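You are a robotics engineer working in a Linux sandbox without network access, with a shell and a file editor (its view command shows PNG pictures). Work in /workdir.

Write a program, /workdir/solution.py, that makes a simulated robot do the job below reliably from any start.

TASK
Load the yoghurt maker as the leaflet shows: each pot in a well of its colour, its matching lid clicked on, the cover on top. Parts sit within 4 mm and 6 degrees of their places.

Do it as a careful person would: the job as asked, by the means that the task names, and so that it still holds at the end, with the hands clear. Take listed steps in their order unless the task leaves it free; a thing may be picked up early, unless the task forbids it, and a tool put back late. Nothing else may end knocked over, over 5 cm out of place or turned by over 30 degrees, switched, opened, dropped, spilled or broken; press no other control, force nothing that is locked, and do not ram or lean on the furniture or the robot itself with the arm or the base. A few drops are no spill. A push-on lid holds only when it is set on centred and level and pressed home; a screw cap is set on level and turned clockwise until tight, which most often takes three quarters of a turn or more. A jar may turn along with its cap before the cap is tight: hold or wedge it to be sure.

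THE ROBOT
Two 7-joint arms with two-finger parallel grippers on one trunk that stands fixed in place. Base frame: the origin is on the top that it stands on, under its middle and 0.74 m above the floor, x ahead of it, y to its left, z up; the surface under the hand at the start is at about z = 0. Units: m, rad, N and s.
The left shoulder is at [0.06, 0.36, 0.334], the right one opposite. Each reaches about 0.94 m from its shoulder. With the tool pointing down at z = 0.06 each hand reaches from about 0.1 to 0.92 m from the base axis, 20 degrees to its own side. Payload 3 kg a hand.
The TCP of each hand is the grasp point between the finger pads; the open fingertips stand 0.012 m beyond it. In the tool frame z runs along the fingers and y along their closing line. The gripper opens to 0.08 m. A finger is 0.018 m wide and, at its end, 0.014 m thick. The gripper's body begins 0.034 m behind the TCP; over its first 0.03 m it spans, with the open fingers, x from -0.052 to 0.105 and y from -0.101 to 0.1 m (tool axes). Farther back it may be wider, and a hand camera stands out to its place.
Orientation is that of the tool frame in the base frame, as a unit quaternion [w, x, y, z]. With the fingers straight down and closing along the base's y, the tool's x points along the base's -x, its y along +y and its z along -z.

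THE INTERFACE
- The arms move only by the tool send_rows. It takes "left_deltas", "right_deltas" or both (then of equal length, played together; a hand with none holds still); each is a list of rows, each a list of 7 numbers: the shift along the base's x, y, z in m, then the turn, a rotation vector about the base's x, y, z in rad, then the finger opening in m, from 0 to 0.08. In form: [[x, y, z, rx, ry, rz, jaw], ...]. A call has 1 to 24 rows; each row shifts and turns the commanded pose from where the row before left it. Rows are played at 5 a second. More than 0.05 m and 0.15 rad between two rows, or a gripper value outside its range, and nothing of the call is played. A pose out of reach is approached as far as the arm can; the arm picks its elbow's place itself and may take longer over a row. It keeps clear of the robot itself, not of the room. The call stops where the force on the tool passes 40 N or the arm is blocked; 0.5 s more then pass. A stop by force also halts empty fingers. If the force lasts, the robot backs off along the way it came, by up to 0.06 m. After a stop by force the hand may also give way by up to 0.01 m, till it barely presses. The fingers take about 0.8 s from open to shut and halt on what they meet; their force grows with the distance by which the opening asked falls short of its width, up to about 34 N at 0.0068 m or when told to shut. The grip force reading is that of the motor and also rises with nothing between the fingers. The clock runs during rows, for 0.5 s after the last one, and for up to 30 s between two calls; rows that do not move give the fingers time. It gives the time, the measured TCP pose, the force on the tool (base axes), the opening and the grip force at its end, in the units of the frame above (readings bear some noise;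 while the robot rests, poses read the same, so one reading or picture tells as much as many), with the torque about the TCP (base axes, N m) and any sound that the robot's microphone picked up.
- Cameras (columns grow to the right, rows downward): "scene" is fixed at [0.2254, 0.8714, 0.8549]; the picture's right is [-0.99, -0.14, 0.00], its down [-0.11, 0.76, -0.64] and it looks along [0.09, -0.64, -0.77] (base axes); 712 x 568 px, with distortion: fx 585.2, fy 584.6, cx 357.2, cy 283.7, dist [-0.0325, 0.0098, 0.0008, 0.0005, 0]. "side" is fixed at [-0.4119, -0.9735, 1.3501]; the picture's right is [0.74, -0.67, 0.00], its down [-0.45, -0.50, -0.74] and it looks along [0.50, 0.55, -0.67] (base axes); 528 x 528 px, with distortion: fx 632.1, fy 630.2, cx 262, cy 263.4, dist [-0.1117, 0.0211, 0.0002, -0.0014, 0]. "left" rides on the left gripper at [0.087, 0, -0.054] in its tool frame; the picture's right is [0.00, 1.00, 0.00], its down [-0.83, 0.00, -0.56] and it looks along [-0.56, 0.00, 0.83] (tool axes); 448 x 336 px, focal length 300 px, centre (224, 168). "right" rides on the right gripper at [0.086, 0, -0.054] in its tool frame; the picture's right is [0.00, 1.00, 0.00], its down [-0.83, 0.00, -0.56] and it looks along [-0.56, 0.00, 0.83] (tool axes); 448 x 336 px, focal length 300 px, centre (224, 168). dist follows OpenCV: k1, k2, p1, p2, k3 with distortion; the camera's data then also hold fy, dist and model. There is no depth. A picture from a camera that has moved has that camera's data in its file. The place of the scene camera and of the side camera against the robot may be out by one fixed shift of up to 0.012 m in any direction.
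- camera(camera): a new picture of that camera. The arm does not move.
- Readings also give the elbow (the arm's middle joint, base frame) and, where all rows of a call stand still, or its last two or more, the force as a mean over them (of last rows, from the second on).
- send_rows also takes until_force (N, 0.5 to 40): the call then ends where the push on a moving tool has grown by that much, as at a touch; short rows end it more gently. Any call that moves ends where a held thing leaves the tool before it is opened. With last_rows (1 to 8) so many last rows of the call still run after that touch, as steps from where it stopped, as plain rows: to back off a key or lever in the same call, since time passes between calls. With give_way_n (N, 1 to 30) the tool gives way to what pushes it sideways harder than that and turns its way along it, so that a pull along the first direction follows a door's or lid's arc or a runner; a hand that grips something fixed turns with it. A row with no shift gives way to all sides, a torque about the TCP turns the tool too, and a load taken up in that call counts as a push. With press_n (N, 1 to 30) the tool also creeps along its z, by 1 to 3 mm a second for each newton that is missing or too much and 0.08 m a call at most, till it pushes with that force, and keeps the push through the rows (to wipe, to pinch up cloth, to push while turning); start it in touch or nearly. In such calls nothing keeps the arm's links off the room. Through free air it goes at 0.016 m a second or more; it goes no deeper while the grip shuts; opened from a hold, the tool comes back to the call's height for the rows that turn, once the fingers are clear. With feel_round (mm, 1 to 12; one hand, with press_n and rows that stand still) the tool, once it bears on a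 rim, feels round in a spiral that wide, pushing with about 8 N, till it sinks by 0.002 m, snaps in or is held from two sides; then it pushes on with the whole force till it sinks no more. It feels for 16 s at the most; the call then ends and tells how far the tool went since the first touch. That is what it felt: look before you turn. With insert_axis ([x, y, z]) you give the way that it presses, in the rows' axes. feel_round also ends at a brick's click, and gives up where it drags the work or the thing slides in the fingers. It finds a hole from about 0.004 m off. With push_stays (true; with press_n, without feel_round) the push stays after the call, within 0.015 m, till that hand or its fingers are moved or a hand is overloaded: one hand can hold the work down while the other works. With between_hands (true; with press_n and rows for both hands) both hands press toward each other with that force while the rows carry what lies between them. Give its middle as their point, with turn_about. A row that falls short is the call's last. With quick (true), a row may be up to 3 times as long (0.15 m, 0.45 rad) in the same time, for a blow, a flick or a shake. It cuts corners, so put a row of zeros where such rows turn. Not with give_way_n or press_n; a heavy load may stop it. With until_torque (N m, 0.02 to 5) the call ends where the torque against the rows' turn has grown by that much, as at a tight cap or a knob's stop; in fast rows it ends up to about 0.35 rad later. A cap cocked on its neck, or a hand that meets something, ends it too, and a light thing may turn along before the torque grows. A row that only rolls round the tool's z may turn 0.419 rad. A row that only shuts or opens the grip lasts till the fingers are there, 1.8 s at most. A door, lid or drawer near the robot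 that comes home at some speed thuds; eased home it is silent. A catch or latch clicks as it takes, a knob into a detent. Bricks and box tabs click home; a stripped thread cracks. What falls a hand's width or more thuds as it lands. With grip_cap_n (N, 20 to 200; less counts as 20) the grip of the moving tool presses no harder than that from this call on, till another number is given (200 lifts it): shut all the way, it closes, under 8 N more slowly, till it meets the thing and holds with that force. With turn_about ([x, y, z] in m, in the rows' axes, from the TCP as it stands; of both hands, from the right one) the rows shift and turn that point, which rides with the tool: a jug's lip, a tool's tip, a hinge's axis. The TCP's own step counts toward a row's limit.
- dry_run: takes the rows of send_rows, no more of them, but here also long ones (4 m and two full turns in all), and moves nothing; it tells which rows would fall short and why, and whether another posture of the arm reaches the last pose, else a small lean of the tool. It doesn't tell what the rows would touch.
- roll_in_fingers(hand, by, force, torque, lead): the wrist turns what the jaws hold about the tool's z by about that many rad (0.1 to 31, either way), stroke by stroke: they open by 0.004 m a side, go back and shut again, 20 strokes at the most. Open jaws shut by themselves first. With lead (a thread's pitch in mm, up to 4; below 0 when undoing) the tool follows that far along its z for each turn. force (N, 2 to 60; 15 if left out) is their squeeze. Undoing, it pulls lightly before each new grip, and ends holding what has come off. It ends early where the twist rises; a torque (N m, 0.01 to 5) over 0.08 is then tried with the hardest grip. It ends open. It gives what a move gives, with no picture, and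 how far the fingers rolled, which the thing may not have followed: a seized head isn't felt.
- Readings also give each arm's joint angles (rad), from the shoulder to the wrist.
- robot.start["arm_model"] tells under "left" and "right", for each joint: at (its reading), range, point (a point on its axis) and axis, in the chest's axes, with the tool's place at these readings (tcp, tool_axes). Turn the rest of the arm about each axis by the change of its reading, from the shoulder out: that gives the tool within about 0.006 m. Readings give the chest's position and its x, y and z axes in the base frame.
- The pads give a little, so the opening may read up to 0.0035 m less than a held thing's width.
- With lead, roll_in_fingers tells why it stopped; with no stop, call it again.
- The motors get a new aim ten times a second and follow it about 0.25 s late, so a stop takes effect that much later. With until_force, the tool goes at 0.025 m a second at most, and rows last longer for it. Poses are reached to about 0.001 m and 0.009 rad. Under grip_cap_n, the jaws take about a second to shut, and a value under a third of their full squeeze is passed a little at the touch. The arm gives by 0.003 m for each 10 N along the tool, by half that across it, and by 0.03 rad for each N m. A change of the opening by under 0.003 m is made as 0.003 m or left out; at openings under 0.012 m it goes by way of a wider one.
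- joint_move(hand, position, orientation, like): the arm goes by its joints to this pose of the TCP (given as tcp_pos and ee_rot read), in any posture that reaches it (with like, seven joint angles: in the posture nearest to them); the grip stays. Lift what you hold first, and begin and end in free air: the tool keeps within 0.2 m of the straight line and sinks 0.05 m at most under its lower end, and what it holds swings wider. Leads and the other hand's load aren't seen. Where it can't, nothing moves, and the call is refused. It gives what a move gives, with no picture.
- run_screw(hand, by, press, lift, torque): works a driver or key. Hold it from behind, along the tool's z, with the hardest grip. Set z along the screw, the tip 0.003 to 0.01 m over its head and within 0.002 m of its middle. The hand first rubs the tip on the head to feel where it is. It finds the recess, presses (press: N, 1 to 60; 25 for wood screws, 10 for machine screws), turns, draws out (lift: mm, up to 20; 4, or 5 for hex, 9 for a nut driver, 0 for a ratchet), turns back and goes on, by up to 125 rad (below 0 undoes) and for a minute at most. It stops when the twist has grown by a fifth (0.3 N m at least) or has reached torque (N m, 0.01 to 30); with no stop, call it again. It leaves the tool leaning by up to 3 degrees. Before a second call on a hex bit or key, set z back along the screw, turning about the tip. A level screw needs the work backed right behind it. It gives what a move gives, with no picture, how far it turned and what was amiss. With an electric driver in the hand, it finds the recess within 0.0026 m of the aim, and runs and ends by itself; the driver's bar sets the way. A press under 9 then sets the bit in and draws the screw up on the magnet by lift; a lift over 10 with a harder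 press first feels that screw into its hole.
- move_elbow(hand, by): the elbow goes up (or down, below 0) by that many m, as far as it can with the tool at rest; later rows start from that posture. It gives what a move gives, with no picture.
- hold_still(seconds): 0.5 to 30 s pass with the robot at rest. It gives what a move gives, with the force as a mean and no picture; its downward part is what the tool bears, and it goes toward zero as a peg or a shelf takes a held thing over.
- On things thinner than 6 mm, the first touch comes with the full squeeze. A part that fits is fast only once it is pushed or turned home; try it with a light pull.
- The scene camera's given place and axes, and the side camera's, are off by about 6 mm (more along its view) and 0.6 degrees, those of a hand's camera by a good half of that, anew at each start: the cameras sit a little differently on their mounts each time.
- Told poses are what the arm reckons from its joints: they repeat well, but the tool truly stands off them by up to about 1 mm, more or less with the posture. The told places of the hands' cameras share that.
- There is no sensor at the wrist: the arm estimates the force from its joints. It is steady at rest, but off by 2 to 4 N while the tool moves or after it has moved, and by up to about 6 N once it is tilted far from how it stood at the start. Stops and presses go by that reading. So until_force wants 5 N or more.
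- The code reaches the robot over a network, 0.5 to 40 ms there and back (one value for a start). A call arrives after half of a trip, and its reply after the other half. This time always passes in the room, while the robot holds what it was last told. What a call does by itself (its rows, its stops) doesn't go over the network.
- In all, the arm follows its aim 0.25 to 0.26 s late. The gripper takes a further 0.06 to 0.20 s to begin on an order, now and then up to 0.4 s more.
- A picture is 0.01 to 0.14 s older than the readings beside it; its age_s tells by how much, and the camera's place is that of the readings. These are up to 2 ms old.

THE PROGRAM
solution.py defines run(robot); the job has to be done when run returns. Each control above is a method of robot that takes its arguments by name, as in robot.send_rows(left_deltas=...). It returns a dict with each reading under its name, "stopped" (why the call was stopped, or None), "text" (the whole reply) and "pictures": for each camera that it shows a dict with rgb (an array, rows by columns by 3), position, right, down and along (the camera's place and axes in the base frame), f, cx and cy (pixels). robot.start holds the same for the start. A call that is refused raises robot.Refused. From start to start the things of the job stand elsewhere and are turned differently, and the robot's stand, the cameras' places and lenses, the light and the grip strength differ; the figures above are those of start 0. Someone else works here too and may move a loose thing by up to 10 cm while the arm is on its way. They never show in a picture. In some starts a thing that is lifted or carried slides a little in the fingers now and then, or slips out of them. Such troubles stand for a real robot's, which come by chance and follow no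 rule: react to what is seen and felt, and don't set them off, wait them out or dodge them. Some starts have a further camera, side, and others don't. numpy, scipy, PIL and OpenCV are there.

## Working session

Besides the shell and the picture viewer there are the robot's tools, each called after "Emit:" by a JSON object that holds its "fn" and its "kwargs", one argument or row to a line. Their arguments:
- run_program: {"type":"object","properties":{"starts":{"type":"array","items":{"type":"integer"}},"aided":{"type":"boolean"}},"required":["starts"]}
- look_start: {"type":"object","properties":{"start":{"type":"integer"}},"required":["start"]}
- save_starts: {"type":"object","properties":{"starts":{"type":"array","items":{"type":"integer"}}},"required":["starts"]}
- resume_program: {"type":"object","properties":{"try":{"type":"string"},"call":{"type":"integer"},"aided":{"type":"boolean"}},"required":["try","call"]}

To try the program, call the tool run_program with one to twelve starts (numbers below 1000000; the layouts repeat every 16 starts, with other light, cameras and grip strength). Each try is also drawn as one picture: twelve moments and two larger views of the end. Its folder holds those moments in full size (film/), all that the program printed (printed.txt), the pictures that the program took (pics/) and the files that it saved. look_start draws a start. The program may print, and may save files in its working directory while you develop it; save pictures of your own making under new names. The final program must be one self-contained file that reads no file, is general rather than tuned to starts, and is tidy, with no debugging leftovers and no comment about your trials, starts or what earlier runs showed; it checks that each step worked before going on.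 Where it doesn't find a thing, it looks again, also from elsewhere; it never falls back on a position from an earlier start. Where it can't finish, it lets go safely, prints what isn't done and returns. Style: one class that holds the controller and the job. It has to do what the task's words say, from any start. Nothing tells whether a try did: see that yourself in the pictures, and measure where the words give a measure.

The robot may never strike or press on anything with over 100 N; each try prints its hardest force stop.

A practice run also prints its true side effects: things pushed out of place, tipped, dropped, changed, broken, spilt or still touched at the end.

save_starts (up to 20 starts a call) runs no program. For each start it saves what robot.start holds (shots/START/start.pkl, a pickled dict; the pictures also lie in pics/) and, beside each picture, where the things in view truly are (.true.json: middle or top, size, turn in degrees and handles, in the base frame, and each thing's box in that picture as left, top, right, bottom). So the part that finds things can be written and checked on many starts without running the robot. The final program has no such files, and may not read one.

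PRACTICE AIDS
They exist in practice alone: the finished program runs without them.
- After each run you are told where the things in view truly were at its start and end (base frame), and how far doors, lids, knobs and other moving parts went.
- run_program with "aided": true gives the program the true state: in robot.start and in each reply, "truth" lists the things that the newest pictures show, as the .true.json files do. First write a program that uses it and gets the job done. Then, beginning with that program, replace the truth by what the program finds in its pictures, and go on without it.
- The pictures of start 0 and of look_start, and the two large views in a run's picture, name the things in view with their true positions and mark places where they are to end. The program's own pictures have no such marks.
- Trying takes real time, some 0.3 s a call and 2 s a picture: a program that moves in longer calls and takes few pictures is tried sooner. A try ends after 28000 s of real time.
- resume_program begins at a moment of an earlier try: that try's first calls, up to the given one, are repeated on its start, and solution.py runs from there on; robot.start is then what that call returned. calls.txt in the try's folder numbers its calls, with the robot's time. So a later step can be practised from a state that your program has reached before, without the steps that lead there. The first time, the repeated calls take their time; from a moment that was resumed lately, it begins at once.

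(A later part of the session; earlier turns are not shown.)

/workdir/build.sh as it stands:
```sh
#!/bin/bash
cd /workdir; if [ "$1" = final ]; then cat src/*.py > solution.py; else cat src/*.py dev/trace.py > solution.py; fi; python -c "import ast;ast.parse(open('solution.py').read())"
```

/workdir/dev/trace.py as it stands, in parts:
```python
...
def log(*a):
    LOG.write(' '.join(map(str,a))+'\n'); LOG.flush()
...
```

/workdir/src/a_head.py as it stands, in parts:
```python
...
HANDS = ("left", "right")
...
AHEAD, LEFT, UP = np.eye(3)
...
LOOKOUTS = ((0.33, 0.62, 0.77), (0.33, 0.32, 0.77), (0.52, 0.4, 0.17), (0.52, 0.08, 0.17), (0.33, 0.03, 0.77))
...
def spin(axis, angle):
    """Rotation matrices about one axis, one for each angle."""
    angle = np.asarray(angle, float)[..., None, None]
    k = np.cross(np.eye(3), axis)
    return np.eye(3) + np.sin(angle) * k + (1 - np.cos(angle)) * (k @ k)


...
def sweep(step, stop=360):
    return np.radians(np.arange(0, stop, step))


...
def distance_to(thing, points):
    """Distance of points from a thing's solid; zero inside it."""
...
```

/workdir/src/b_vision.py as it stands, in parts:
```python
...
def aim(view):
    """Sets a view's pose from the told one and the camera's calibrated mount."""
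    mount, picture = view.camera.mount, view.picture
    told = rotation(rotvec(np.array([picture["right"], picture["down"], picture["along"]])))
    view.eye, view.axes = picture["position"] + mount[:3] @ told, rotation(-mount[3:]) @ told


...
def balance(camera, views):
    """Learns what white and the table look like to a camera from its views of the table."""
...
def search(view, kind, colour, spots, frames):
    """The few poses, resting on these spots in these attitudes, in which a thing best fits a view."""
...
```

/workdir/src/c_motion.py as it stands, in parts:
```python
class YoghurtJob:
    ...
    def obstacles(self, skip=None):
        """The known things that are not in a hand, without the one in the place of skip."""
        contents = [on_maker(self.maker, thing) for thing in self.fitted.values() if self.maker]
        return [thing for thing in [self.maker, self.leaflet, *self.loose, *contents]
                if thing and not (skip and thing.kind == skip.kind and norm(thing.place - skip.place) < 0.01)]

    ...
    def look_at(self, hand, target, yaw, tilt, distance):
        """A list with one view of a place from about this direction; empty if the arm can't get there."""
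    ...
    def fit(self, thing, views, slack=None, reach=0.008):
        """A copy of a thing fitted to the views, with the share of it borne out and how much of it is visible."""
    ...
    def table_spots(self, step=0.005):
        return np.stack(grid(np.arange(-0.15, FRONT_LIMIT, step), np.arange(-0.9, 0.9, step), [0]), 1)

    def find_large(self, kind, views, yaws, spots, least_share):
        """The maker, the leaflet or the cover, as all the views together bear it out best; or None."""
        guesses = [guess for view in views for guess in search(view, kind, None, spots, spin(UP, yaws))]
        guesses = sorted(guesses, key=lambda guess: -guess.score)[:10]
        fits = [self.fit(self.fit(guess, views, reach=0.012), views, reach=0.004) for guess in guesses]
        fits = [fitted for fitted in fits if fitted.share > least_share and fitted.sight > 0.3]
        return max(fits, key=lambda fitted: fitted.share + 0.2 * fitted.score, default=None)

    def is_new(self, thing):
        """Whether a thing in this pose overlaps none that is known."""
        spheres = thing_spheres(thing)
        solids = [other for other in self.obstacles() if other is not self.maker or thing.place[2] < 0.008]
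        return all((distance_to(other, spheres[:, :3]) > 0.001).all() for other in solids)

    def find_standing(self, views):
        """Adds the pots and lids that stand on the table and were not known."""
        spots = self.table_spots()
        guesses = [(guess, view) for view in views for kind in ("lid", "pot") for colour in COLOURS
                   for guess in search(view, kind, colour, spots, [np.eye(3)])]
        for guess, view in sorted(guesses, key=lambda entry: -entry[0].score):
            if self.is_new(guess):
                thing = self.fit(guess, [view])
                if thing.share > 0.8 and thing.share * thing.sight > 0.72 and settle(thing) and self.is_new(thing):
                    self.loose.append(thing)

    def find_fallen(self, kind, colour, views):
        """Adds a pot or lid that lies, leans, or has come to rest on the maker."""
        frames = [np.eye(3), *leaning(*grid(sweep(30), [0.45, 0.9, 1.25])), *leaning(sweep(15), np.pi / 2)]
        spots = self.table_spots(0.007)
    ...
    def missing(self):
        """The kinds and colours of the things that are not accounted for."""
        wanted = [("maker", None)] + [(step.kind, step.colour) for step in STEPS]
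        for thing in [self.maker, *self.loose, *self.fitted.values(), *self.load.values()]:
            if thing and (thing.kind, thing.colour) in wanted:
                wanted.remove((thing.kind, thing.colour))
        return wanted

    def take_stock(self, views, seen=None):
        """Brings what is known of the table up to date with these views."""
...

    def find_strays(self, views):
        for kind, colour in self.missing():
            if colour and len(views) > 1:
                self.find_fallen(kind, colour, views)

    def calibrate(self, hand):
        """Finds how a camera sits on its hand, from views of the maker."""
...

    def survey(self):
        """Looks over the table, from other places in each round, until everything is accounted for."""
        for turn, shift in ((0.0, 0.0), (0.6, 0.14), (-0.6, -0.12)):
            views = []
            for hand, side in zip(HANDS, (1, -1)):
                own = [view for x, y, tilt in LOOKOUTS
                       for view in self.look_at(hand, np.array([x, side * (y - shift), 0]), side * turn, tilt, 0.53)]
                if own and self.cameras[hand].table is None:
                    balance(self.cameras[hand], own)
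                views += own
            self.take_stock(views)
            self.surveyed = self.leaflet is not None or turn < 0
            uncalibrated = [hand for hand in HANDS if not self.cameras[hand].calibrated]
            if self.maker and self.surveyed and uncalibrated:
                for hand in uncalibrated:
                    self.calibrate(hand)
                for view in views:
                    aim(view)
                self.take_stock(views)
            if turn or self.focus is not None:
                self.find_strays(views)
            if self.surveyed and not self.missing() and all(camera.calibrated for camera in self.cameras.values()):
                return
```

```bash
cd /workdir && python - <<'EOF'
C='src/c_motion.py'
s=open(C).read()
i=s.index('    def find_large'); j=s.index('    def is_new')
s=s[:i]+'''    def find_large(self, kind, views, yaws, spots, least_share):
        """The maker, the leaflet or the cover, as the views bear it out best; or None.

        Each view judges a guess by itself, since the cameras need not be calibrated yet.
        """
        guesses = [guess for view in views for guess in search(view, kind, None, spots, spin(UP, yaws))]
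        found = []
        for guess in sorted(guesses, key=lambda guess: -guess.score)[:12]:
            thing = self.fit(guess, views, reach=0.012)
            fits = [self.fit(thing, [view], reach=0.01) for view in views]
            thing.share = sum(fit.share * fit.sight for fit in fits) / max(sum(fit.sight for fit in fits), 0.5)
            found += [thing] if thing.share > least_share else []
        return max(found, key=lambda thing: thing.share + 0.4 * thing.score, default=None)

    def find_maker_and_leaflet(self, views):
        spots = self.table_spots()
        self.maker = self.maker or self.find_large("maker", views, sweep(6), spots[spots[:, 0] > 0.1], 0.68)
        self.leaflet = self.leaflet or self.find_large("leaflet", views, sweep(4, 100) - 2.45,
                                                       spots[spots[:, 0] > 0.3], 0.6)

    def find_cover(self, views):
        spots = self.table_spots()
        for thing in self.obstacles():
            spots = spots[distance_to(thing, spots) > 0.06]
        cover = self.find_large("cover", views, sweep(10, 180), spots, 0.6)
        self.loose += [cover] if cover else []

'''+s[j:]
i=s.index('        spots = self.table_spots()\n        if len(views) > 1 and self.maker'); j=s.index('    def find_strays')
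s=s[:i]+'''        if len(views) > 1:
            self.find_maker_and_leaflet(views)
            if ("cover", None) in self.missing():
                self.find_cover(views)
        self.find_standing(views)

'''+s[j:]
i=s.index('    def survey')
s=s[:i]+'''    def look_over(self, turn, shift):
        """Views of the whole table, with the lookouts turned and shifted outward by so much."""
        views = []
        for hand, side in zip(HANDS, (1, -1)):
            own = [view for x, y, tilt in LOOKOUTS
                   for view in self.look_at(hand, np.array([x, side * (y + shift), 0]), side * turn, tilt, 0.53)]
            if own and self.cameras[hand].table is None:
                balance(self.cameras[hand], own)
            views += own
        return views

    def survey(self):
        """Looks over the table, from other places in each round, until everything is accounted for."""
        for change in (0, 1, -1):
            views = self.look_over(*change * self.random.uniform([0.3, -0.16], [0.7, -0.06]))
            uncalibrated = [hand for hand in HANDS if not self.cameras[hand].calibrated]
            if uncalibrated:
                self.find_maker_and_leaflet(views)
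                self.surveyed = self.surveyed or self.leaflet is not None or change < 0
                if not (self.maker and self.surveyed):
                    continue
                for hand in uncalibrated:
                    self.calibrate(hand)
                for view in views:
                    aim(view)
            self.take_stock(views)
            if change or self.focus is not None:
                self.find_strays(views)
            if not self.missing() and all(camera.calibrated for camera in self.cameras.values()):
                return
'''
open(C,'w').write(s)
EOF
./build.sh; grep -n -B3 -A3 "dry" runs/012_start12/log.txt | cut -c1-230 | sed 's/q\[[^]]*\]//' | head -60
```

```text
415-   461.2 send_ l [0.2017, -0.0403, 0.1159] w0.0723 F[-0.5, 1.8, 2.8]  
416-   464.3 send_ l [0.2018, -0.0411, 0.0507] w0.0723 F[-1.4, 1.6, 2.0]  
417-   466.0 send_ l [0.2018, -0.0412, 0.051] w0.0499 F[-2.4, 1.7, 2.5]  
418:  dry left hand would fall short: row 22 (row 22: joint 4 at its end (1 is at the shoulder); short by 0.005 m and 0.0 rad; another posture of the arm reaches the last pose)
419-   467.9 send_ l [0.2019, -0.0407, 0.0831] w0.0496 F[-2.7, 2.0, -1.4]  
420-   473.2 send_ l [0.2668, 0.15, 0.1485] w0.0496 F[-2.6, 0.4, 1.3]  
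421-   475.7 send_ l [0.3029, 0.1934, 0.1054] w0.0496 F[-1.1, 1.1, -1.3]  
--
760-   850.3 send_ l [0.1926, -0.1551, 0.1042] w0.0736 F[-1.4, 1.0, 0.7]  
761-   854.6 send_ l [0.1916, -0.155, 0.0129] w0.0736 F[-0.9, 2.1, 1.4]  
762-   856.1 send_ l [0.1917, -0.1552, 0.0129] w0.0557 F[-1.3, 0.6, 1.7]  
763:  dry left hand would fall short: row 16, 17, 19, 20, 21, 22 (row 16: joint 1, 4 at its end (1 is at the shoulder); short by 0.025 m and 0.14 rad; another posture of the arm reaches the last pose)
764:  dry left hand would fall short: row 16, 17, 18, 19, 20, 21, 22 (row 16: joint 1, 4 at its end (1 is at the shoulder); short by 0.025 m and 0.244 rad; another posture of the arm reaches the last pose)
765:  dry left hand would fall short: row 14, 15, 16, 17, 18, 19, 20, 21, 22 (row 14: joint 1, 4 at its end (1 is at the shoulder); short by 0.013 m and 0.087 rad; another posture of the arm reaches the last po
766:  dry left hand would fall short: row 21 (row 21: the arm would meet the robot's body; short by 0.01 m and 0.122 rad; another posture of the arm reaches the last pose)
767:  dry left hand would fall short: row 21 (row 21: the arm would meet the robot's body; short by 0.01 m and 0.035 rad; another posture of the arm reaches the last pose)
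768:  dry left hand would fall short: row 15, 16 (row 15: joint 1, 4 at its end (1 is at the shoulder); short by 0.018 m and 0.035 rad; another posture of the arm reaches the last pose)
769:  dry left hand would fall short: row 21 (row 21: the arm would meet the robot's body; short by 0.008 m and 0.017 rad; another posture of the arm reaches the last pose)
770:  dry left hand would fall short: row 21 (row 21: the arm would meet the robot's body; short by 0.01 m and 0.035 rad; another posture of the arm reaches the last pose)
771:  dry left hand would fall short: row 15, 16, 17 (row 15: joint 1, 4 at its end (1 is at the shoulder); short by 0.012 m and 0.035 rad; another posture of the arm reaches the last pose)
772:  dry left hand would fall short: row 15, 16, 17, 18, 19, 20, 21 (row 15: joint 1, 4 at its end (1 is at the shoulder); short by 0.014 m and 0.087 rad; another posture of the arm reaches the last pose)
773:  dry left hand would fall short: row 15, 16, 17, 18, 19, 20, 21, 22 (row 15: joint 4, 7 at its end (1 is at the shoulder); short by 0.033 m and 0.209 rad; another posture of the arm reaches the last pose)
774:  dry left hand would fall short: row 19, 20, 21, 22 (row 19: the arm would meet the robot's body; short by 0.009 m and 0.087 rad; another posture of the arm reaches the last pose)
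775-CARRIED NONE cpu 2.2
776-   860.0 send_ l [0.1917, -0.1548, 0.0448] w0.0557 F[-2.2, 1.1, 1.1]  
777-   864.9 send_ l [0.2194, -0.0592, 0.0446] w0.0557 F[-3.3, -1.1, -0.8]  
```

Emit:
{"fn": "run_program", "kwargs": {
  "starts": [21,22,24,27,29,30,33,34,36,39,41,42],
  "aided": true
}}

```text
start 21: the program ran to its end; ended at 799 s after 537 calls; force stops 0; side effects: none; picture: runs/013_start21/film.png
truly, at the start (base frame, m): yoghurt maker middle [0.242, 0.134, 0.022], turned -1.0 degrees; strawberry pot middle [0.156, 0.486, 0.033], turned -78.0 degrees; strawberry pot middle [0.311, 0.351, 0.033], turned -156.0 degrees; mango pot middle [0.379, 0.508, 0.033], turned -73.0 degrees; mango pot middle [0.209, 0.344, 0.033], turned -10.0 degrees; plain pot middle [0.271, 0.499, 0.033], turned -140.0 degrees; plain pot middle [0.456, 0.332, 0.033], turned 3.0 degrees; clear cover middle [0.58, -0.121, 0.04], turned 150.0 degrees; red lid middle [0.29, -0.356, 0.006], turned 136.0 degrees; red lid middle [0.158, -0.138, 0.006], turned -14.0 degrees; yellow lid middle [0.349, -0.127, 0.006], turned -89.0 degrees; yellow lid middle [0.349, -0.042, 0.006], turned 143.0 degrees; blue lid middle [0.112, -0.027, 0.006], turned -47.0 degrees; blue lid middle [0.352, -0.238, 0.006], turned 116.0 degrees; leaflet middle [0.625, 0.273, 0.133], turned -85.0 degrees
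truly, at the end (base frame, m): yoghurt maker middle [0.242, 0.134, 0.022], turned -1.0 degrees; strawberry pot middle [0.166, 0.173, 0.047], turned 108.0 degrees; strawberry pot middle [0.165, 0.096, 0.047], turned -127.0 degrees; mango pot middle [0.242, 0.096, 0.047], turned -149.0 degrees; mango pot middle [0.242, 0.173, 0.047], turned -9.0 degrees; plain pot middle [0.319, 0.17, 0.047], turned 144.0 degrees; plain pot middle [0.318, 0.094, 0.047], turned 3.0 degrees; clear cover middle [0.242, 0.134, 0.076], turned 179.0 degrees; red lid middle [0.166, 0.173, 0.077], turned 58.0 degrees; red lid middle [0.165, 0.096, 0.077], turned 38.0 degrees; yellow lid middle [0.242, 0.173, 0.077], turned 86.0 degrees; yellow lid middle [0.242, 0.096, 0.077], turned 173.0 degrees; blue lid middle [0.318, 0.094, 0.077], turned -25.0 degrees; blue lid middle [0.319, 0.17, 0.077], turned 139.0 degrees
second red lid: it is not in the fingers
second red lid: a move fell short
The maker is loaded.
cpu 40

start 22: the program ran to its end; ended at 602 s after 409 calls; force stops 0; side effects: none; picture: runs/013_start22/film.png
truly, at the start (base frame, m): yoghurt maker middle [0.35, -0.152, 0.022], turned 83.0 degrees; strawberry pot middle [0.303, 0.138, 0.033], turned 141.0 degrees; mango pot middle [0.361, 0.035, 0.033], turned -173.0 degrees; mango pot middle [0.167, 0.014, 0.033], turned 119.0 degrees; plain pot middle [0.105, 0.173, 0.033], turned -90.0 degrees; plain pot middle [0.253, 0.033, 0.033], turned -6.0 degrees; clear cover middle [0.538, -0.472, 0.04], turned 104.0 degrees; red lid middle [0.342, -0.582, 0.006], turned -170.0 degrees; red lid middle [0.343, -0.409, 0.006], turned 157.0 degrees; yellow lid middle [0.1, -0.639, 0.006], turned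 -3.0 degrees; yellow lid middle [0.191, -0.64, 0.006], turned -80.0 degrees; blue lid middle [0.314, -0.695, 0.006], turned -174.0 degrees; blue lid middle [0.269, -0.495, 0.006], turned -12.0 degrees; leaflet middle [0.604, -0.021, 0.133], turned -89.0 degrees
truly, at the end (base frame, m): yoghurt maker middle [0.35, -0.152, 0.022], turned 83.0 degrees; strawberry pot middle [0.304, -0.223, 0.047], turned 90.0 degrees; strawberry pot middle [0.38, -0.232, 0.047], turned 111.0 degrees; mango pot middle [0.389, -0.156, 0.047], turned 172.0 degrees; mango pot middle [0.313, -0.147, 0.047], turned 65.0 degrees; plain pot middle [0.322, -0.071, 0.047], turned 180.0 degrees; plain pot middle [0.398, -0.08, 0.047], turned -43.0 degrees; clear cover middle [0.351, -0.152, 0.076], turned 83.0 degrees; red lid middle [0.38, -0.232, 0.077], turned -109.0 degrees; red lid middle [0.304, -0.223, 0.078], turned -151.0 degrees; yellow lid middle [0.313, -0.147, 0.077], turned 132.0 degrees; yellow lid middle [0.389, -0.156, 0.077], turned 18.0 degrees; blue lid middle [0.398, -0.08, 0.077], turned -92.0 degrees; blue lid middle [0.322, -0.071, 0.077], turned -65.0 degrees
The maker is loaded.
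cpu 37

start 24: the program ran to its end; ended at 776 s after 522 calls; force stops 0; side effects: none; picture: runs/013_start24/film.png
truly, at the start (base frame, m): yoghurt maker middle [0.352, 0.212, 0.022], turned -86.0 degrees; strawberry pot middle [0.401, 0.652, 0.033], turned 68.0 degrees; strawberry pot middle [0.241, 0.409, 0.033], turned 127.0 degrees; mango pot middle [0.302, 0.587, 0.033], turned -117.0 degrees; mango pot middle [0.195, 0.653, 0.033], turned 64.0 degrees; plain pot middle [0.397, 0.439, 0.033], turned -82.0 degrees; plain pot middle [0.181, 0.556, 0.033], turned -52.0 degrees; clear cover middle [0.481, -0.131, 0.04], turned -57.0 degrees; red lid middle [0.252, -0.18, 0.006], turned -145.0 degrees; red lid middle [0.556, 0.125, 0.006], turned -38.0 degrees; yellow lid middle [0.136, 0.142, 0.006], turned -138.0 degrees; yellow lid middle [0.19, -0.285, 0.006], turned -7.0 degrees; blue lid middle [0.137, 0.017, 0.006], turned 99.0 degrees; blue lid middle [0.267, -0.089, 0.006], turned -176.0 degrees; leaflet middle [0.584, 0.428, 0.133], turned -85.0 degrees
truly, at the end (base frame, m): yoghurt maker middle [0.352, 0.212, 0.022], turned -86.0 degrees; strawberry pot middle [0.309, 0.286, 0.047], turned 165.0 degrees; strawberry pot middle [0.386, 0.29, 0.047], turned 180.0 degrees; mango pot middle [0.315, 0.21, 0.047], turned 152.0 degrees; mango pot middle [0.391, 0.214, 0.047], turned -41.0 degrees; plain pot middle [0.32, 0.134, 0.047], turned -119.0 degrees; plain pot middle [0.396, 0.138, 0.047], turned -163.0 degrees; clear cover middle [0.353, 0.212, 0.076], turned -86.0 degrees; red lid middle [0.386, 0.29, 0.077], turned -103.0 degrees; red lid middle [0.309, 0.286, 0.077], turned 133.0 degrees; yellow lid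 middle [0.315, 0.21, 0.077], turned -153.0 degrees; yellow lid middle [0.391, 0.214, 0.077], turned 135.0 degrees; blue lid middle [0.32, 0.134, 0.077], turned 69.0 degrees; blue lid middle [0.396, 0.138, 0.077], turned -161.0 degrees
The maker is loaded.
cpu 45

start 27: the program ran to its end; ended at 700 s after 484 calls; force stops 0; side effects: none; picture: runs/013_start27/film.png
truly, at the start (base frame, m): yoghurt maker middle [0.359, -0.008, 0.022], turned -90.0 degrees; strawberry pot middle [0.263, 0.464, 0.033], turned -74.0 degrees; strawberry pot middle [0.4, 0.198, 0.033], turned -31.0 degrees; mango pot middle [0.337, 0.309, 0.033], turned 93.0 degrees; mango pot middle [0.12, 0.024, 0.033], turned 114.0 degrees; plain pot middle [0.103, 0.237, 0.033], turned 62.0 degrees; plain pot middle [0.429, 0.393, 0.033], turned 154.0 degrees; clear cover middle [0.577, -0.314, 0.04], turned -116.0 degrees; red lid middle [0.266, -0.222, 0.006], turned 71.0 degrees; red lid middle [0.159, -0.187, 0.006], turned 8.0 degrees; yellow lid middle [0.196, -0.084, 0.006], turned 52.0 degrees; yellow lid middle [0.223, -0.325, 0.006], turned 41.0 degrees; blue lid middle [0.275, -0.434, 0.006], turned 6.0 degrees; blue lid middle [0.38, -0.271, 0.006], turned -28.0 degrees; leaflet middle [0.614, 0.11, 0.133], turned -79.0 degrees
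truly, at the end (base frame, m): yoghurt maker middle [0.359, -0.008, 0.022], turned -90.0 degrees; strawberry pot middle [0.398, 0.067, 0.047], turned -81.0 degrees; strawberry pot middle [0.321, 0.067, 0.047], turned -46.0 degrees; mango pot middle [0.398, -0.008, 0.047], turned 56.0 degrees; mango pot middle [0.322, -0.009, 0.047], turned 107.0 degrees; plain pot middle [0.398, -0.083, 0.047], turned -163.0 degrees; plain pot middle [0.322, -0.085, 0.047], turned 117.0 degrees; clear cover middle [0.359, -0.008, 0.076], turned -90.0 degrees; red lid middle [0.321, 0.067, 0.077], turned 93.0 degrees; red lid middle [0.398, 0.067, 0.077], turned 45.0 degrees; yellow lid middle [0.322, -0.009, 0.077], turned 45.0 degrees; yellow lid middle [0.398, -0.008, 0.077], turned 124.0 degrees; blue lid middle [0.398, -0.083, 0.077], turned -2.0 degrees; blue lid middle [0.322, -0.085, 0.077], turned -21.0 degrees
first blue pot: things are not where they were
The maker is loaded.
cpu 39

start 29: the program ran to its end; ended at 740 s after 516 calls; force stops 0; side effects: none; picture: runs/013_start29/film.png
truly, at the start (base frame, m): yoghurt maker middle [0.315, -0.088, 0.022], turned -89.0 degrees; strawberry pot middle [0.147, 0.191, 0.033], turned -165.0 degrees; strawberry pot middle [0.461, 0.12, 0.033], turned 4.0 degrees; mango pot middle [0.253, 0.208, 0.033], turned 75.0 degrees; mango pot middle [0.133, 0.012, 0.033], turned 55.0 degrees; plain pot middle [0.206, 0.104, 0.033], turned 118.0 degrees; plain pot middle [0.26, 0.345, 0.033], turned 145.0 degrees; clear cover middle [0.566, -0.357, 0.04], turned 119.0 degrees; red lid middle [0.222, -0.363, 0.006], turned 58.0 degrees; red lid middle [0.285, -0.581, 0.006], turned 120.0 degrees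; yellow lid middle [0.151, -0.147, 0.006], turned -95.0 degrees; yellow lid middle [0.378, -0.49, 0.006], turned -67.0 degrees; blue lid middle [0.152, -0.248, 0.006], turned -61.0 degrees; blue lid middle [0.373, -0.295, 0.006], turned -171.0 degrees; leaflet middle [0.615, 0.095, 0.133], turned -92.0 degrees
truly, at the end (base frame, m): yoghurt maker middle [0.315, -0.088, 0.022], turned -89.0 degrees; strawberry pot middle [0.351, -0.012, 0.047], turned 142.0 degrees; strawberry pot middle [0.275, -0.012, 0.047], turned -26.0 degrees; mango pot middle [0.354, -0.088, 0.047], turned 45.0 degrees; mango pot middle [0.278, -0.089, 0.047], turned 62.0 degrees; plain pot middle [0.279, -0.165, 0.047], turned 96.0 degrees; plain pot middle [0.355, -0.164, 0.047], turned 104.0 degrees; clear cover middle [0.315, -0.088, 0.076], turned -88.0 degrees; red lid middle [0.351, -0.012, 0.077], turned 79.0 degrees; red lid middle [0.275, -0.012, 0.077], turned -135.0 degrees; yellow lid middle [0.354, -0.088, 0.077], turned -73.0 degrees; yellow lid middle [0.278, -0.089, 0.077], turned 30.0 degrees; blue lid middle [0.355, -0.164, 0.077], turned -77.0 degrees; blue lid middle [0.279, -0.165, 0.077], turned -179.0 degrees
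second blue pot: a move was stopped
second blue pot: things are not where they were
cover: a move was stopped
The maker is loaded.
cpu 41

start 30: the program ran to its end; ended at 706 s after 483 calls; force stops 0; side effects: none; picture: runs/013_start30/film.png
truly, at the start (base frame, m): yoghurt maker middle [0.36, 0.174, 0.022], turned -91.0 degrees; strawberry pot middle [0.08, 0.535, 0.033], turned 129.0 degrees; strawberry pot middle [0.187, 0.609, 0.033], turned -98.0 degrees; mango pot middle [0.336, 0.465, 0.033], turned -164.0 degrees; mango pot middle [0.321, 0.571, 0.033], turned 5.0 degrees; plain pot middle [0.245, 0.69, 0.033], turned -127.0 degrees; plain pot middle [0.439, 0.514, 0.033], turned 12.0 degrees; clear cover middle [0.524, -0.158, 0.04], turned -73.0 degrees; red lid middle [0.245, -0.178, 0.006], turned 23.0 degrees; red lid middle [0.285, -0.007, 0.006], turned -13.0 degrees; yellow lid middle [0.072, 0.151, 0.006], turned -126.0 degrees; yellow lid middle [0.204, 0.192, 0.006], turned 21.0 degrees; blue lid middle [0.091, -0.189, 0.006], turned 133.0 degrees; blue lid middle [0.167, 0.012, 0.006], turned -139.0 degrees; leaflet middle [0.611, 0.324, 0.133], turned -98.0 degrees
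truly, at the end (base frame, m): yoghurt maker middle [0.36, 0.174, 0.022], turned -91.0 degrees; strawberry pot middle [0.401, 0.249, 0.047], turned 17.0 degrees; strawberry pot middle [0.325, 0.252, 0.047], turned 149.0 degrees; mango pot middle [0.398, 0.174, 0.047], turned 113.0 degrees; mango pot middle [0.322, 0.176, 0.047], turned -77.0 degrees; plain pot middle [0.396, 0.098, 0.047], turned 136.0 degrees; plain pot middle [0.321, 0.1, 0.047], turned -12.0 degrees; clear cover middle [0.359, 0.175, 0.076], turned -92.0 degrees; red lid middle [0.401, 0.249, 0.077], turned 68.0 degrees; red lid middle [0.325, 0.252, 0.077], turned -13.0 degrees; yellow lid middle [0.398, 0.174, 0.077], turned -171.0 degrees; yellow lid middle [0.322, 0.176, 0.077], turned 7.0 degrees; blue lid middle [0.396, 0.098, 0.077], turned -168.0 degrees; blue lid middle [0.321, 0.1, 0.077], turned -169.0 degrees
first blue pot: a move was stopped
The maker is loaded.
cpu 41

start 33: the program ran to its end; ended at 741 s after 510 calls; force stops 0; side effects: none; picture: runs/013_start33/film.png
truly, at the start (base frame, m): yoghurt maker middle [0.353, 0.019, 0.022], turned -86.0 degrees; strawberry pot middle [0.191, 0.412, 0.033], turned 88.0 degrees; strawberry pot middle [0.24, 0.236, 0.033], turned 168.0 degrees; mango pot middle [0.309, 0.311, 0.033], turned 92.0 degrees; mango pot middle [0.144, 0.1, 0.033], turned 143.0 degrees; plain pot middle [0.39, 0.387, 0.033], turned -93.0 degrees; plain pot middle [0.379, 0.472, 0.033], turned 157.0 degrees; clear cover middle [0.577, -0.169, 0.04], turned -93.0 degrees; red lid middle [0.182, -0.196, 0.006], turned 38.0 degrees; red lid middle [0.369, -0.219, 0.006], turned -71.0 degrees; yellow lid middle [0.165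, -0.016, 0.006], turned 37.0 degrees; yellow lid middle [0.369, -0.347, 0.006], turned -176.0 degrees; blue lid middle [0.226, -0.482, 0.006], turned 4.0 degrees; blue lid middle [0.203, -0.314, 0.006], turned -30.0 degrees; leaflet middle [0.601, 0.195, 0.133], turned -94.0 degrees
truly, at the end (base frame, m): yoghurt maker middle [0.353, 0.019, 0.022], turned -86.0 degrees; strawberry pot middle [0.387, 0.097, 0.047], turned -31.0 degrees; strawberry pot middle [0.309, 0.093, 0.047], turned 152.0 degrees; mango pot middle [0.391, 0.021, 0.047], turned 54.0 degrees; mango pot middle [0.316, 0.016, 0.047], turned 105.0 degrees; plain pot middle [0.396, -0.055, 0.047], turned -138.0 degrees; plain pot middle [0.32, -0.058, 0.047], turned 59.0 degrees; clear cover middle [0.353, 0.019, 0.076], turned -87.0 degrees; red lid middle [0.387, 0.097, 0.077], turned 83.0 degrees; red lid middle [0.309, 0.093, 0.077], turned -56.0 degrees; yellow lid middle [0.316, 0.016, 0.077], turned 44.0 degrees; yellow lid middle [0.391, 0.021, 0.077], turned -154.0 degrees; blue lid middle [0.32, -0.058, 0.077], turned 77.0 degrees; blue lid middle [0.396, -0.055, 0.077], turned 68.0 degrees
first red pot: things are not where they were
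The maker is loaded.
cpu 39

start 34: the program ran to its end; ended at 856 s after 589 calls; force stops 1, the hardest at 40 N; side effects: none; picture: runs/013_start34/film.png
truly, at the start (base frame, m): yoghurt maker middle [0.315, 0.104, 0.022], turned -88.0 degrees; strawberry pot middle [0.122, 0.059, 0.033], turned -3.0 degrees; strawberry pot middle [0.315, 0.418, 0.033], turned 155.0 degrees; mango pot middle [0.401, 0.411, 0.033], turned -145.0 degrees; mango pot middle [0.134, 0.252, 0.033], turned -14.0 degrees; plain pot middle [0.099, 0.536, 0.033], turned -110.0 degrees; plain pot middle [0.324, 0.309, 0.033], turned -156.0 degrees; clear cover middle [0.585, -0.112, 0.04], turned -178.0 degrees; red lid middle [0.273, -0.215, 0.006], turned -176.0 degrees; red lid middle [0.164, -0.065, 0.006], turned -121.0 degrees; yellow lid middle [0.196, -0.302, 0.006], turned -122.0 degrees; yellow lid middle [0.316, -0.121, 0.006], turned 152.0 degrees; blue lid middle [0.07, -0.187, 0.006], turned 0.0 degrees; blue lid middle [0.388, -0.269, 0.006], turned 47.0 degrees; leaflet middle [0.592, 0.274, 0.133], turned -83.0 degrees
truly, at the end (base frame, m): yoghurt maker middle [0.315, 0.104, 0.022], turned -88.0 degrees; strawberry pot middle [0.274, 0.18, 0.047], turned -28.0 degrees; strawberry pot middle [0.35, 0.181, 0.047], turned 155.0 degrees; mango pot middle [0.277, 0.103, 0.047], turned 155.0 degrees; mango pot middle [0.354, 0.105, 0.047], turned -96.0 degrees; plain pot middle [0.355, 0.029, 0.047], turned 152.0 degrees; plain pot middle [0.279, 0.027, 0.047], turned -169.0 degrees; clear cover middle [0.315, 0.104, 0.076], turned -88.0 degrees; red lid middle [0.35, 0.181, 0.077], turned -124.0 degrees; red lid middle [0.274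, 0.18, 0.077], turned -153.0 degrees; yellow lid middle [0.354, 0.105, 0.077], turned -96.0 degrees; yellow lid middle [0.277, 0.103, 0.077], turned 144.0 degrees; blue lid middle [0.355, 0.029, 0.077], turned 53.0 degrees; blue lid middle [0.279, 0.027, 0.077], turned 62.0 degrees
first red pot: a move was stopped
first blue pot: a move was stopped
first red lid: it is not in the fingers
first red lid: it is not in the fingers
The maker is loaded.
cpu 44

start 36: the program ran to its end; ended at 762 s after 524 calls; force stops 0; side effects: none; picture: runs/013_start36/film.png
truly, at the start (base frame, m): yoghurt maker middle [0.239, 0.016, 0.022], turned 180.0 degrees; strawberry pot middle [0.288, 0.188, 0.033], turned -45.0 degrees; strawberry pot middle [0.182, 0.248, 0.033], turned 20.0 degrees; mango pot middle [0.28, 0.288, 0.033], turned 3.0 degrees; mango pot middle [0.287, 0.491, 0.033], turned 136.0 degrees; plain pot middle [0.413, 0.349, 0.033], turned 12.0 degrees; plain pot middle [0.41, 0.162, 0.033], turned -73.0 degrees; clear cover middle [0.541, -0.354, 0.04], turned 124.0 degrees; red lid middle [0.261, -0.451, 0.006], turned 33.0 degrees; red lid middle [0.333, -0.18, 0.006], turned 172.0 degrees; yellow lid middle [0.193, -0.16, 0.006], turned -58.0 degrees; yellow lid middle [0.334, -0.271, 0.006], turned 147.0 degrees; blue lid middle [0.506, -0.134, 0.006], turned -129.0 degrees; blue lid middle [0.059, -0.215, 0.006], turned -76.0 degrees; leaflet middle [0.617, 0.191, 0.133], turned -81.0 degrees
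truly, at the end (base frame, m): yoghurt maker middle [0.239, 0.016, 0.022], turned 180.0 degrees; strawberry pot middle [0.317, 0.053, 0.047], turned -67.0 degrees; strawberry pot middle [0.316, -0.021, 0.047], turned -19.0 degrees; mango pot middle [0.239, -0.022, 0.047], turned 40.0 degrees; mango pot middle [0.24, 0.053, 0.047], turned 88.0 degrees; plain pot middle [0.164, -0.022, 0.047], turned -108.0 degrees; plain pot middle [0.163, 0.055, 0.047], turned -104.0 degrees; clear cover middle [0.239, 0.016, 0.076], turned -180.0 degrees; red lid middle [0.316, -0.021, 0.077], turned -5.0 degrees; red lid middle [0.317, 0.053, 0.077], turned -173.0 degrees; yellow lid middle [0.239, -0.022, 0.077], turned -51.0 degrees; yellow lid middle [0.24, 0.054, 0.077], turned 154.0 degrees; blue lid middle [0.163, 0.055, 0.077], turned -69.0 degrees; blue lid middle [0.164, -0.022, 0.077], turned 164.0 degrees
first yellow pot: a move was stopped
cover: a move was stopped
The maker is loaded.
cpu 41

start 39: the program ran to its end; ended at 820 s after 557 calls; force stops 0; side effects: none; picture: runs/013_start39/film.png
truly, at the start (base frame, m): yoghurt maker middle [0.33, -0.121, 0.022], turned -89.0 degrees; strawberry pot middle [0.367, 0.116, 0.033], turned 146.0 degrees; strawberry pot middle [0.169, 0.114, 0.033], turned 68.0 degrees; mango pot middle [0.342, 0.203, 0.033], turned 24.0 degrees; mango pot middle [0.282, 0.29, 0.033], turned 163.0 degrees; plain pot middle [0.369, 0.338, 0.033], turned 39.0 degrees; plain pot middle [0.125, 0.026, 0.033], turned 3.0 degrees; clear cover middle [0.582, -0.409, 0.04], turned 116.0 degrees; red lid middle [0.235, -0.406, 0.006], turned 63.0 degrees; red lid middle [0.136, -0.07, 0.006], turned 69.0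 degrees; yellow lid middle [0.137, -0.181, 0.006], turned 102.0 degrees; yellow lid middle [0.091, -0.483, 0.006], turned -65.0 degrees; blue lid middle [0.502, -0.193, 0.006], turned -161.0 degrees; blue lid middle [0.031, -0.202, 0.006], turned -6.0 degrees; leaflet middle [0.614, 0.09, 0.133], turned -79.0 degrees
truly, at the end (base frame, m): yoghurt maker middle [0.33, -0.121, 0.022], turned -89.0 degrees; strawberry pot middle [0.29, -0.046, 0.047], turned 126.0 degrees; strawberry pot middle [0.366, -0.044, 0.047], turned 61.0 degrees; mango pot middle [0.292, -0.122, 0.047], turned 8.0 degrees; mango pot middle [0.368, -0.12, 0.047], turned 110.0 degrees; plain pot middle [0.37, -0.195, 0.047], turned 17.0 degrees; plain pot middle [0.294, -0.197, 0.047], turned 175.0 degrees; clear cover middle [0.329, -0.12, 0.076], turned 91.0 degrees; red lid middle [0.366, -0.044, 0.077], turned 28.0 degrees; red lid middle [0.29, -0.046, 0.077], turned 107.0 degrees; yellow lid middle [0.292, -0.122, 0.077], turned 117.0 degrees; yellow lid middle [0.368, -0.12, 0.077], turned -4.0 degrees; blue lid middle [0.294, -0.197, 0.077], turned 176.0 degrees; blue lid middle [0.37, -0.195, 0.077], turned -69.0 degrees
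STRAY lid blue [0.034, -0.2024, 0.0071] inc12 dir-179 1.00 2.24 cpu 12.7
second blue lid: it is not in the fingers
The maker is loaded.
cpu 58

start 41: the program ran to its end; ended at 1288 s after 922 calls; force stops 0; side effects: none; picture: runs/013_start41/film.png
truly, at the start (base frame, m): yoghurt maker middle [0.32, 0.0, 0.022], turned -90.0 degrees; strawberry pot middle [0.195, 0.24, 0.033], turned -102.0 degrees; strawberry pot middle [0.135, -0.009, 0.033], turned 102.0 degrees; mango pot middle [0.325, 0.23, 0.033], turned -127.0 degrees; mango pot middle [0.427, 0.196, 0.033], turned -119.0 degrees; plain pot middle [0.127, 0.153, 0.033], turned -24.0 degrees; plain pot middle [0.257, 0.333, 0.033], turned -57.0 degrees; clear cover middle [0.566, -0.376, 0.04], turned -156.0 degrees; red lid middle [0.159, -0.279, 0.006], turned 3.0 degrees; red lid middle [0.351, -0.208, 0.006], turned -115.0 degrees; yellow lid middle [0.114, -0.108, 0.006], turned -62.0 degrees; yellow lid middle [0.241, -0.21, 0.006], turned -104.0 degrees; blue lid middle [0.269, -0.519, 0.006], turned 54.0 degrees; blue lid middle [0.353, -0.356, 0.006], turned -151.0 degrees; leaflet middle [0.591, 0.213, 0.133], turned -95.0 degrees
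truly, at the end (base frame, m): yoghurt maker middle [0.32, 0.0, 0.022], turned -90.0 degrees; strawberry pot middle [0.359, 0.077, 0.047], turned -177.0 degrees; strawberry pot middle [0.282, 0.076, 0.047], turned 102.0 degrees; mango pot middle [0.358, -0.001, 0.047], turned -52.0 degrees; mango pot middle [0.282, 0.001, 0.047], turned -143.0 degrees; plain pot middle [0.283, -0.077, 0.047], turned -61.0 degrees; plain pot middle [0.359, -0.075, 0.047], turned -56.0 degrees; clear cover middle [0.319, 0.001, 0.076], turned -90.0 degrees; red lid middle [0.359, 0.077, 0.077], turned 64.0 degrees; red lid middle [0.282, 0.076, 0.077], turned -54.0 degrees; yellow lid middle [0.282, 0.0, 0.078], turned -17.0 degrees; yellow lid middle [0.358, -0.001, 0.077], turned -81.0 degrees; blue lid middle [0.359, -0.075, 0.077], turned 158.0 degrees; blue lid middle [0.283, -0.077, 0.077], turned -144.0 degrees
first yellow pot: things are not where they were
second yellow pot: a move was stopped
STRAY pot yellow [0.3072, 0.1845, 0.026] inc90 dir154 1.00 3.00 cpu 4.0
second yellow pot: things are not where they were
second yellow pot: things are not where they were
second yellow pot: things are not where they were
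second yellow pot: things are not where they were
second yellow pot: things are not where they were
second yellow pot: things are not where they were
second blue lid: a move was stopped
The maker is loaded.
cpu 87

start 42: the program ran to its end; ended at 724 s after 483 calls; force stops 0; side effects: none; picture: runs/013_start42/film.png
truly, at the start (base frame, m): yoghurt maker middle [0.23, -0.014, 0.022], turned 171.0 degrees; strawberry pot middle [0.289, 0.232, 0.033], turned 43.0 degrees; strawberry pot middle [0.185, 0.309, 0.033], turned 77.0 degrees; mango pot middle [0.406, 0.447, 0.033], turned -53.0 degrees; mango pot middle [0.168, 0.22, 0.033], turned 74.0 degrees; plain pot middle [0.396, 0.255, 0.033], turned -101.0 degrees; plain pot middle [0.31, 0.34, 0.033], turned -107.0 degrees; clear cover middle [0.615, -0.297, 0.04], turned 112.0 degrees; red lid middle [0.187, -0.421, 0.006], turned -81.0 degrees; red lid middle [0.358, -0.22, 0.006], turned -71.0 degrees; yellow lid middle [0.261, -0.275, 0.006], turned 140.0 degrees; yellow lid middle [0.402, -0.331, 0.006], turned -177.0 degrees; blue lid middle [0.395, -0.448, 0.006], turned -144.0 degrees; blue lid middle [0.113, -0.177, 0.006], turned -17.0 degrees; leaflet middle [0.58, 0.206, 0.133], turned -88.0 degrees
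truly, at the end (base frame, m): yoghurt maker middle [0.23, -0.014, 0.022], turned 171.0 degrees; strawberry pot middle [0.312, 0.011, 0.047], turned 6.0 degrees; strawberry pot middle [0.3, -0.064, 0.047], turned 25.0 degrees; mango pot middle [0.237, 0.023, 0.047], turned -135.0 degrees; mango pot middle [0.224, -0.053, 0.047], turned -17.0 degrees; plain pot middle [0.162, 0.036, 0.047], turned -34.0 degrees; plain pot middle [0.15, -0.04, 0.047], turned -92.0 degrees; clear cover middle [0.231, -0.014, 0.076], turned 171.0 degrees; red lid middle [0.3, -0.064, 0.077], turned -163.0 degrees; red lid middle [0.312, 0.011, 0.077], turned -64.0 degrees; yellow lid middle [0.224, -0.053, 0.077], turned 177.0 degrees; yellow lid middle [0.237, 0.023, 0.077], turned -177.0 degrees; blue lid middle [0.162, 0.036, 0.077], turned -84.0 degrees; blue lid middle [0.15, -0.04, 0.077], turned -2.0 degrees
The maker is loaded.
cpu 36
```

```bash
cd /workdir; cat > dev/ctx.sh <<'EOF'
#!/bin/bash
# ctx.sh run pattern before after
grep -n -B${3:-8} -A${4:-2} -E "$2" runs/$1/log.txt | sed 's/q\[[^]]*\]//; s/; the commanded.*//' | cut -c1-${5:-170}
EOF
chmod +x dev/ctx.sh; dev/ctx.sh 013_start21 "^>> second" 9 5; echo; dev/ctx.sh 013_start34 "^>> first red lid" 9 1; dev/ctx.sh 013_start34 "40 N|force on the tool pass|force limit" 6 3;  dev/ctx.sh 013_start39 "^>> second" 9 1
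```

```text
377-   438.2 joint r [0.4116, -0.5579, 0.3594] w0.0738 F[0.5, -0.2, -0.6]  
378-   439.8 joint r [0.3257, -0.3716, 0.1005] w0.0738 F[0.6, -0.7, -0.4]  
379-GRASP right yaw -23 lean 30 roll 0 cost 2.50 cpu 0.7
380-   440.5 send_ r [0.3258, -0.3719, 0.1007] w0.0738 F[0.6, -0.5, -0.4]  
381-SHOT 40 pick_up
382-   fit lid red [0.2894, -0.3564, 0.0] inc0 by [-0.7, 0.7, 0.0] share 1.00 sight 1.00
383-   441.7 send_ r [0.3252, -0.3712, 0.1007] w0.0738 F[0.2, -0.5, 0.0]  
384-   445.8 send_ r [0.2966, -0.3595, 0.0167] w0.0738 F[-0.1, -0.6, 0.7]  
385-   447.5 send_ r [0.2966, -0.3596, 0.0166] w0.0438 F[-0.1, -0.6, 0.8]  
386:>> second red lid: it is not in the fingers
387-   448.5 send_ r [0.2966, -0.3596, 0.0166] w0.0659 F[-0.1, -0.7, 0.7]  
388-   449.8 send_ r [0.2966, -0.3593, 0.1061] w0.0659 F[0.0, 1.0, 0.4]  
389-   451.5 joint r [0.3202, -0.2706, 0.2391] w0.0659 F[-0.4, -0.1, -0.8]  
390-   453.1 joint r [0.2985, -0.2313, 0.2608] w0.0659 F[-1.7, -0.3, -0.3]  
391-   453.8 send_ r [0.2986, -0.2313, 0.2609] w0.0659 F[-1.7, -0.3, -0.2]  
--
433-   502.8 send_ l [0.1698, 0.1696, 0.0877] w0.0659 F[1.5, -1.0, 0.2]  
434-   504.1 send_ l [0.1698, 0.1695, 0.1782] w0.0659 F[1.4, -1.6, 0.8]  
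435-   504.8 send_ l [0.1697, 0.1695, 0.1781] w0.0659 F[1.5, -1.6, 0.9]  
436-SHOT 46 check_seated
437-   fit lid red [0.1642, 0.1738, 0.0711] inc0 by [-1.5, 0.9, 0.3] share 0.96 sight 0.93
438-   506.2 send_ l [0.1697, 0.1695, 0.1781] w0.0141 F[1.4, -1.6, 0.9]  
439-   506.9 send_ l [0.169, 0.1704, 0.1628] w0.0141 F[1.2, -1.4, 0.8]  left hand out of reach, approached as far as the arm can: row 1 (row 1: the arm would meet the rob
440-   507.6 send_ l [0.1692, 0.1703, 0.163] w0.0141 F[1.1, -1.5, 0.6]  left hand out of reach, approached as far as the arm can: row 1 (row 1: the arm would meet the rob
441-   508.3 send_ l [0.1692, 0.1703, 0.1629] w0.0141 F[1.1, -1.4, 0.7]  left hand out of reach, approached as far as the arm can: row 1 (row 1: the arm would meet the ro
442:>> second red lid: a move fell short
443-   510.8 joint l [0.3744, -0.0265, 0.2618] w0.0141 F[0.4, -1.6, -0.1]  
444-   512.7 joint l [0.3103, 0.1501, 0.2194] w0.0141 F[0.8, 0.3, -1.6]  
445-   514.4 joint l [0.2016, 0.1031, 0.3772] w0.0141 F[1.3, -1.5, 0.1]  
446-   516.3 joint l [0.2785, 0.2266, 0.2609] w0.0141 F[1.1, -1.8, 0.5]  
447-   517.0 send_ l [0.2785, 0.2261, 0.2611] w0.0141 F[1.1, -1.7, 0.6]  

413-   468.4 joint l [0.2012, -0.075, 0.1663] w0.0741 F[-1.0, 2.5, 0.4]  
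414-   469.5 joint l [0.1632, -0.0652, 0.1032] w0.0741 F[0.6, 0.9, 2.0]  
415-GRASP left yaw -90 lean 0 roll 0 cost 0.99 cpu 0.4
416-   470.3 send_ l [0.1632, -0.0652, 0.1031] w0.0741 F[0.6, 1.8, 2.2]  
417-SHOT 46 pick_up
418-   fit lid red [0.1633, -0.0651, -0.0001] inc0 by [0.2, 0.1, -0.1] share 0.97 sight 1.00
419-   471.5 send_ l [0.1632, -0.0652, 0.1032] w0.0741 F[0.5, 1.8, 2.0]  
420-   475.6 send_ l [0.1632, -0.065, 0.0135] w0.0741 F[-2.1, 2.0, 3.1]  
421-   477.1 send_ l [0.1634, -0.0649, 0.0134] w0.0439 F[-2.1, -0.2, 2.9]  
422:>> first red lid: it is not in the fingers
423-   478.1 send_ l [0.1634, -0.0649, 0.0133] w0.0660 F[-2.2, -0.2, 2.9]  
--
448-   503.9 joint r [0.2564, -0.0348, 0.2278] w0.0741 F[-2.4, 1.2, 0.6]  
449-   505.7 joint r [0.1258, 0.0243, 0.1039] w0.0741 F[-0.6, 0.1, 0.7]  
450-GRASP right yaw 157 lean 0 roll 0 cost 1.40 cpu 0.3
451-   506.5 send_ r [0.1261, 0.0242, 0.1038] w0.0741 F[-0.6, 0.0, 0.7]  
452-SHOT 50 pick_up
453-   fit lid red [0.1262, 0.0238, -0.0] inc0 by [0.0, -0.7, -0.0] share 1.00 sight 1.00
454-   507.7 send_ r [0.1261, 0.0242, 0.1038] w0.0741 F[-0.5, 0.1, 0.8]  
455-   512.0 send_ r [0.126, 0.0243, 0.0126] w0.0738 F[-2.3, -1.0, 2.5]  
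456-   512.9 send_ r [0.1258, 0.0243, 0.0125] w0.0666 F[-0.9, -1.2, 1.5]  stopped in row 1 (right hand): the force on the tool passed its limit at 40 N (the readings are 
457:>> first red lid: it is not in the fingers
458-   513.6 send_ r [0.1258, 0.0243, 0.0126] w0.0666 F[-1.0, -0.9, 1.3]  
450-GRASP right yaw 157 lean 0 roll 0 cost 1.40 cpu 0.3
451-   506.5 send_ r [0.1261, 0.0242, 0.1038] w0.0741 F[-0.6, 0.0, 0.7]  
452-SHOT 50 pick_up
453-   fit lid red [0.1262, 0.0238, -0.0] inc0 by [0.0, -0.7, -0.0] share 1.00 sight 1.00
454-   507.7 send_ r [0.1261, 0.0242, 0.1038] w0.0741 F[-0.5, 0.1, 0.8]  
455-   512.0 send_ r [0.126, 0.0243, 0.0126] w0.0738 F[-2.3, -1.0, 2.5]  
456:   512.9 send_ r [0.1258, 0.0243, 0.0125] w0.0666 F[-0.9, -1.2, 1.5]  stopped in row 1 (right hand): the force on the tool passed its limit at 40 N (the readings are 
457->> first red lid: it is not in the fingers
458-   513.6 send_ r [0.1258, 0.0243, 0.0126] w0.0666 F[-1.0, -0.9, 1.3]  
459-   515.0 send_ r [0.1259, 0.024, 0.1021] w0.0670 F[-2.1, 0.3, 0.7]  
574-   655.3 joint l [0.5633, 0.0462, 0.2961] w0.0738 F[0.2, -1.9, -0.3]  head pan, tilt: [-0.164, 1.1]
575-   657.2 joint l [0.0335, -0.1693, 0.1115] w0.0738 F[0.1, -0.7, -0.2]  head pan, tilt: [-0.164, 1.1]
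576-GRASP left yaw -123 lean 30 roll 0 cost 3.74 cpu 0.4
577-   658.7 send_ l [0.0333, -0.1704, 0.1112] w0.0738 F[0.8, -0.5, -0.7]  head pan, tilt: [-0.164, 1.1]
578-SHOT 64 pick_up
579-   fit lid blue [0.0309, -0.201, 0.0054] inc12 dir-134 by [-2.6, 0.5, -1.7] share 0.68 sight 1.00
580-   659.9 send_ l [0.0311, -0.1708, 0.1092] w0.0738 F[0.3, -1.7, 0.6]  head pan, tilt: [-0.164, 1.1]
581-   664.1 send_ l [0.0329, -0.1966, 0.0225] w0.0738 F[0.0, -0.4, 1.1]  head pan, tilt: [-0.164, 1.1]
582-   665.8 send_ l [0.0325, -0.1968, 0.0248] w0.0438 F[-0.5, -4.2, 4.7]  head pan, tilt: [-0.164, 1.1]
583:>> second blue lid: it is not in the fingers
584-   667.3 send_ l [0.0325, -0.1967, 0.025] w0.0656 F[0.3, -3.0, -0.4]  head pan, tilt: [-0.164, 1.1]
```

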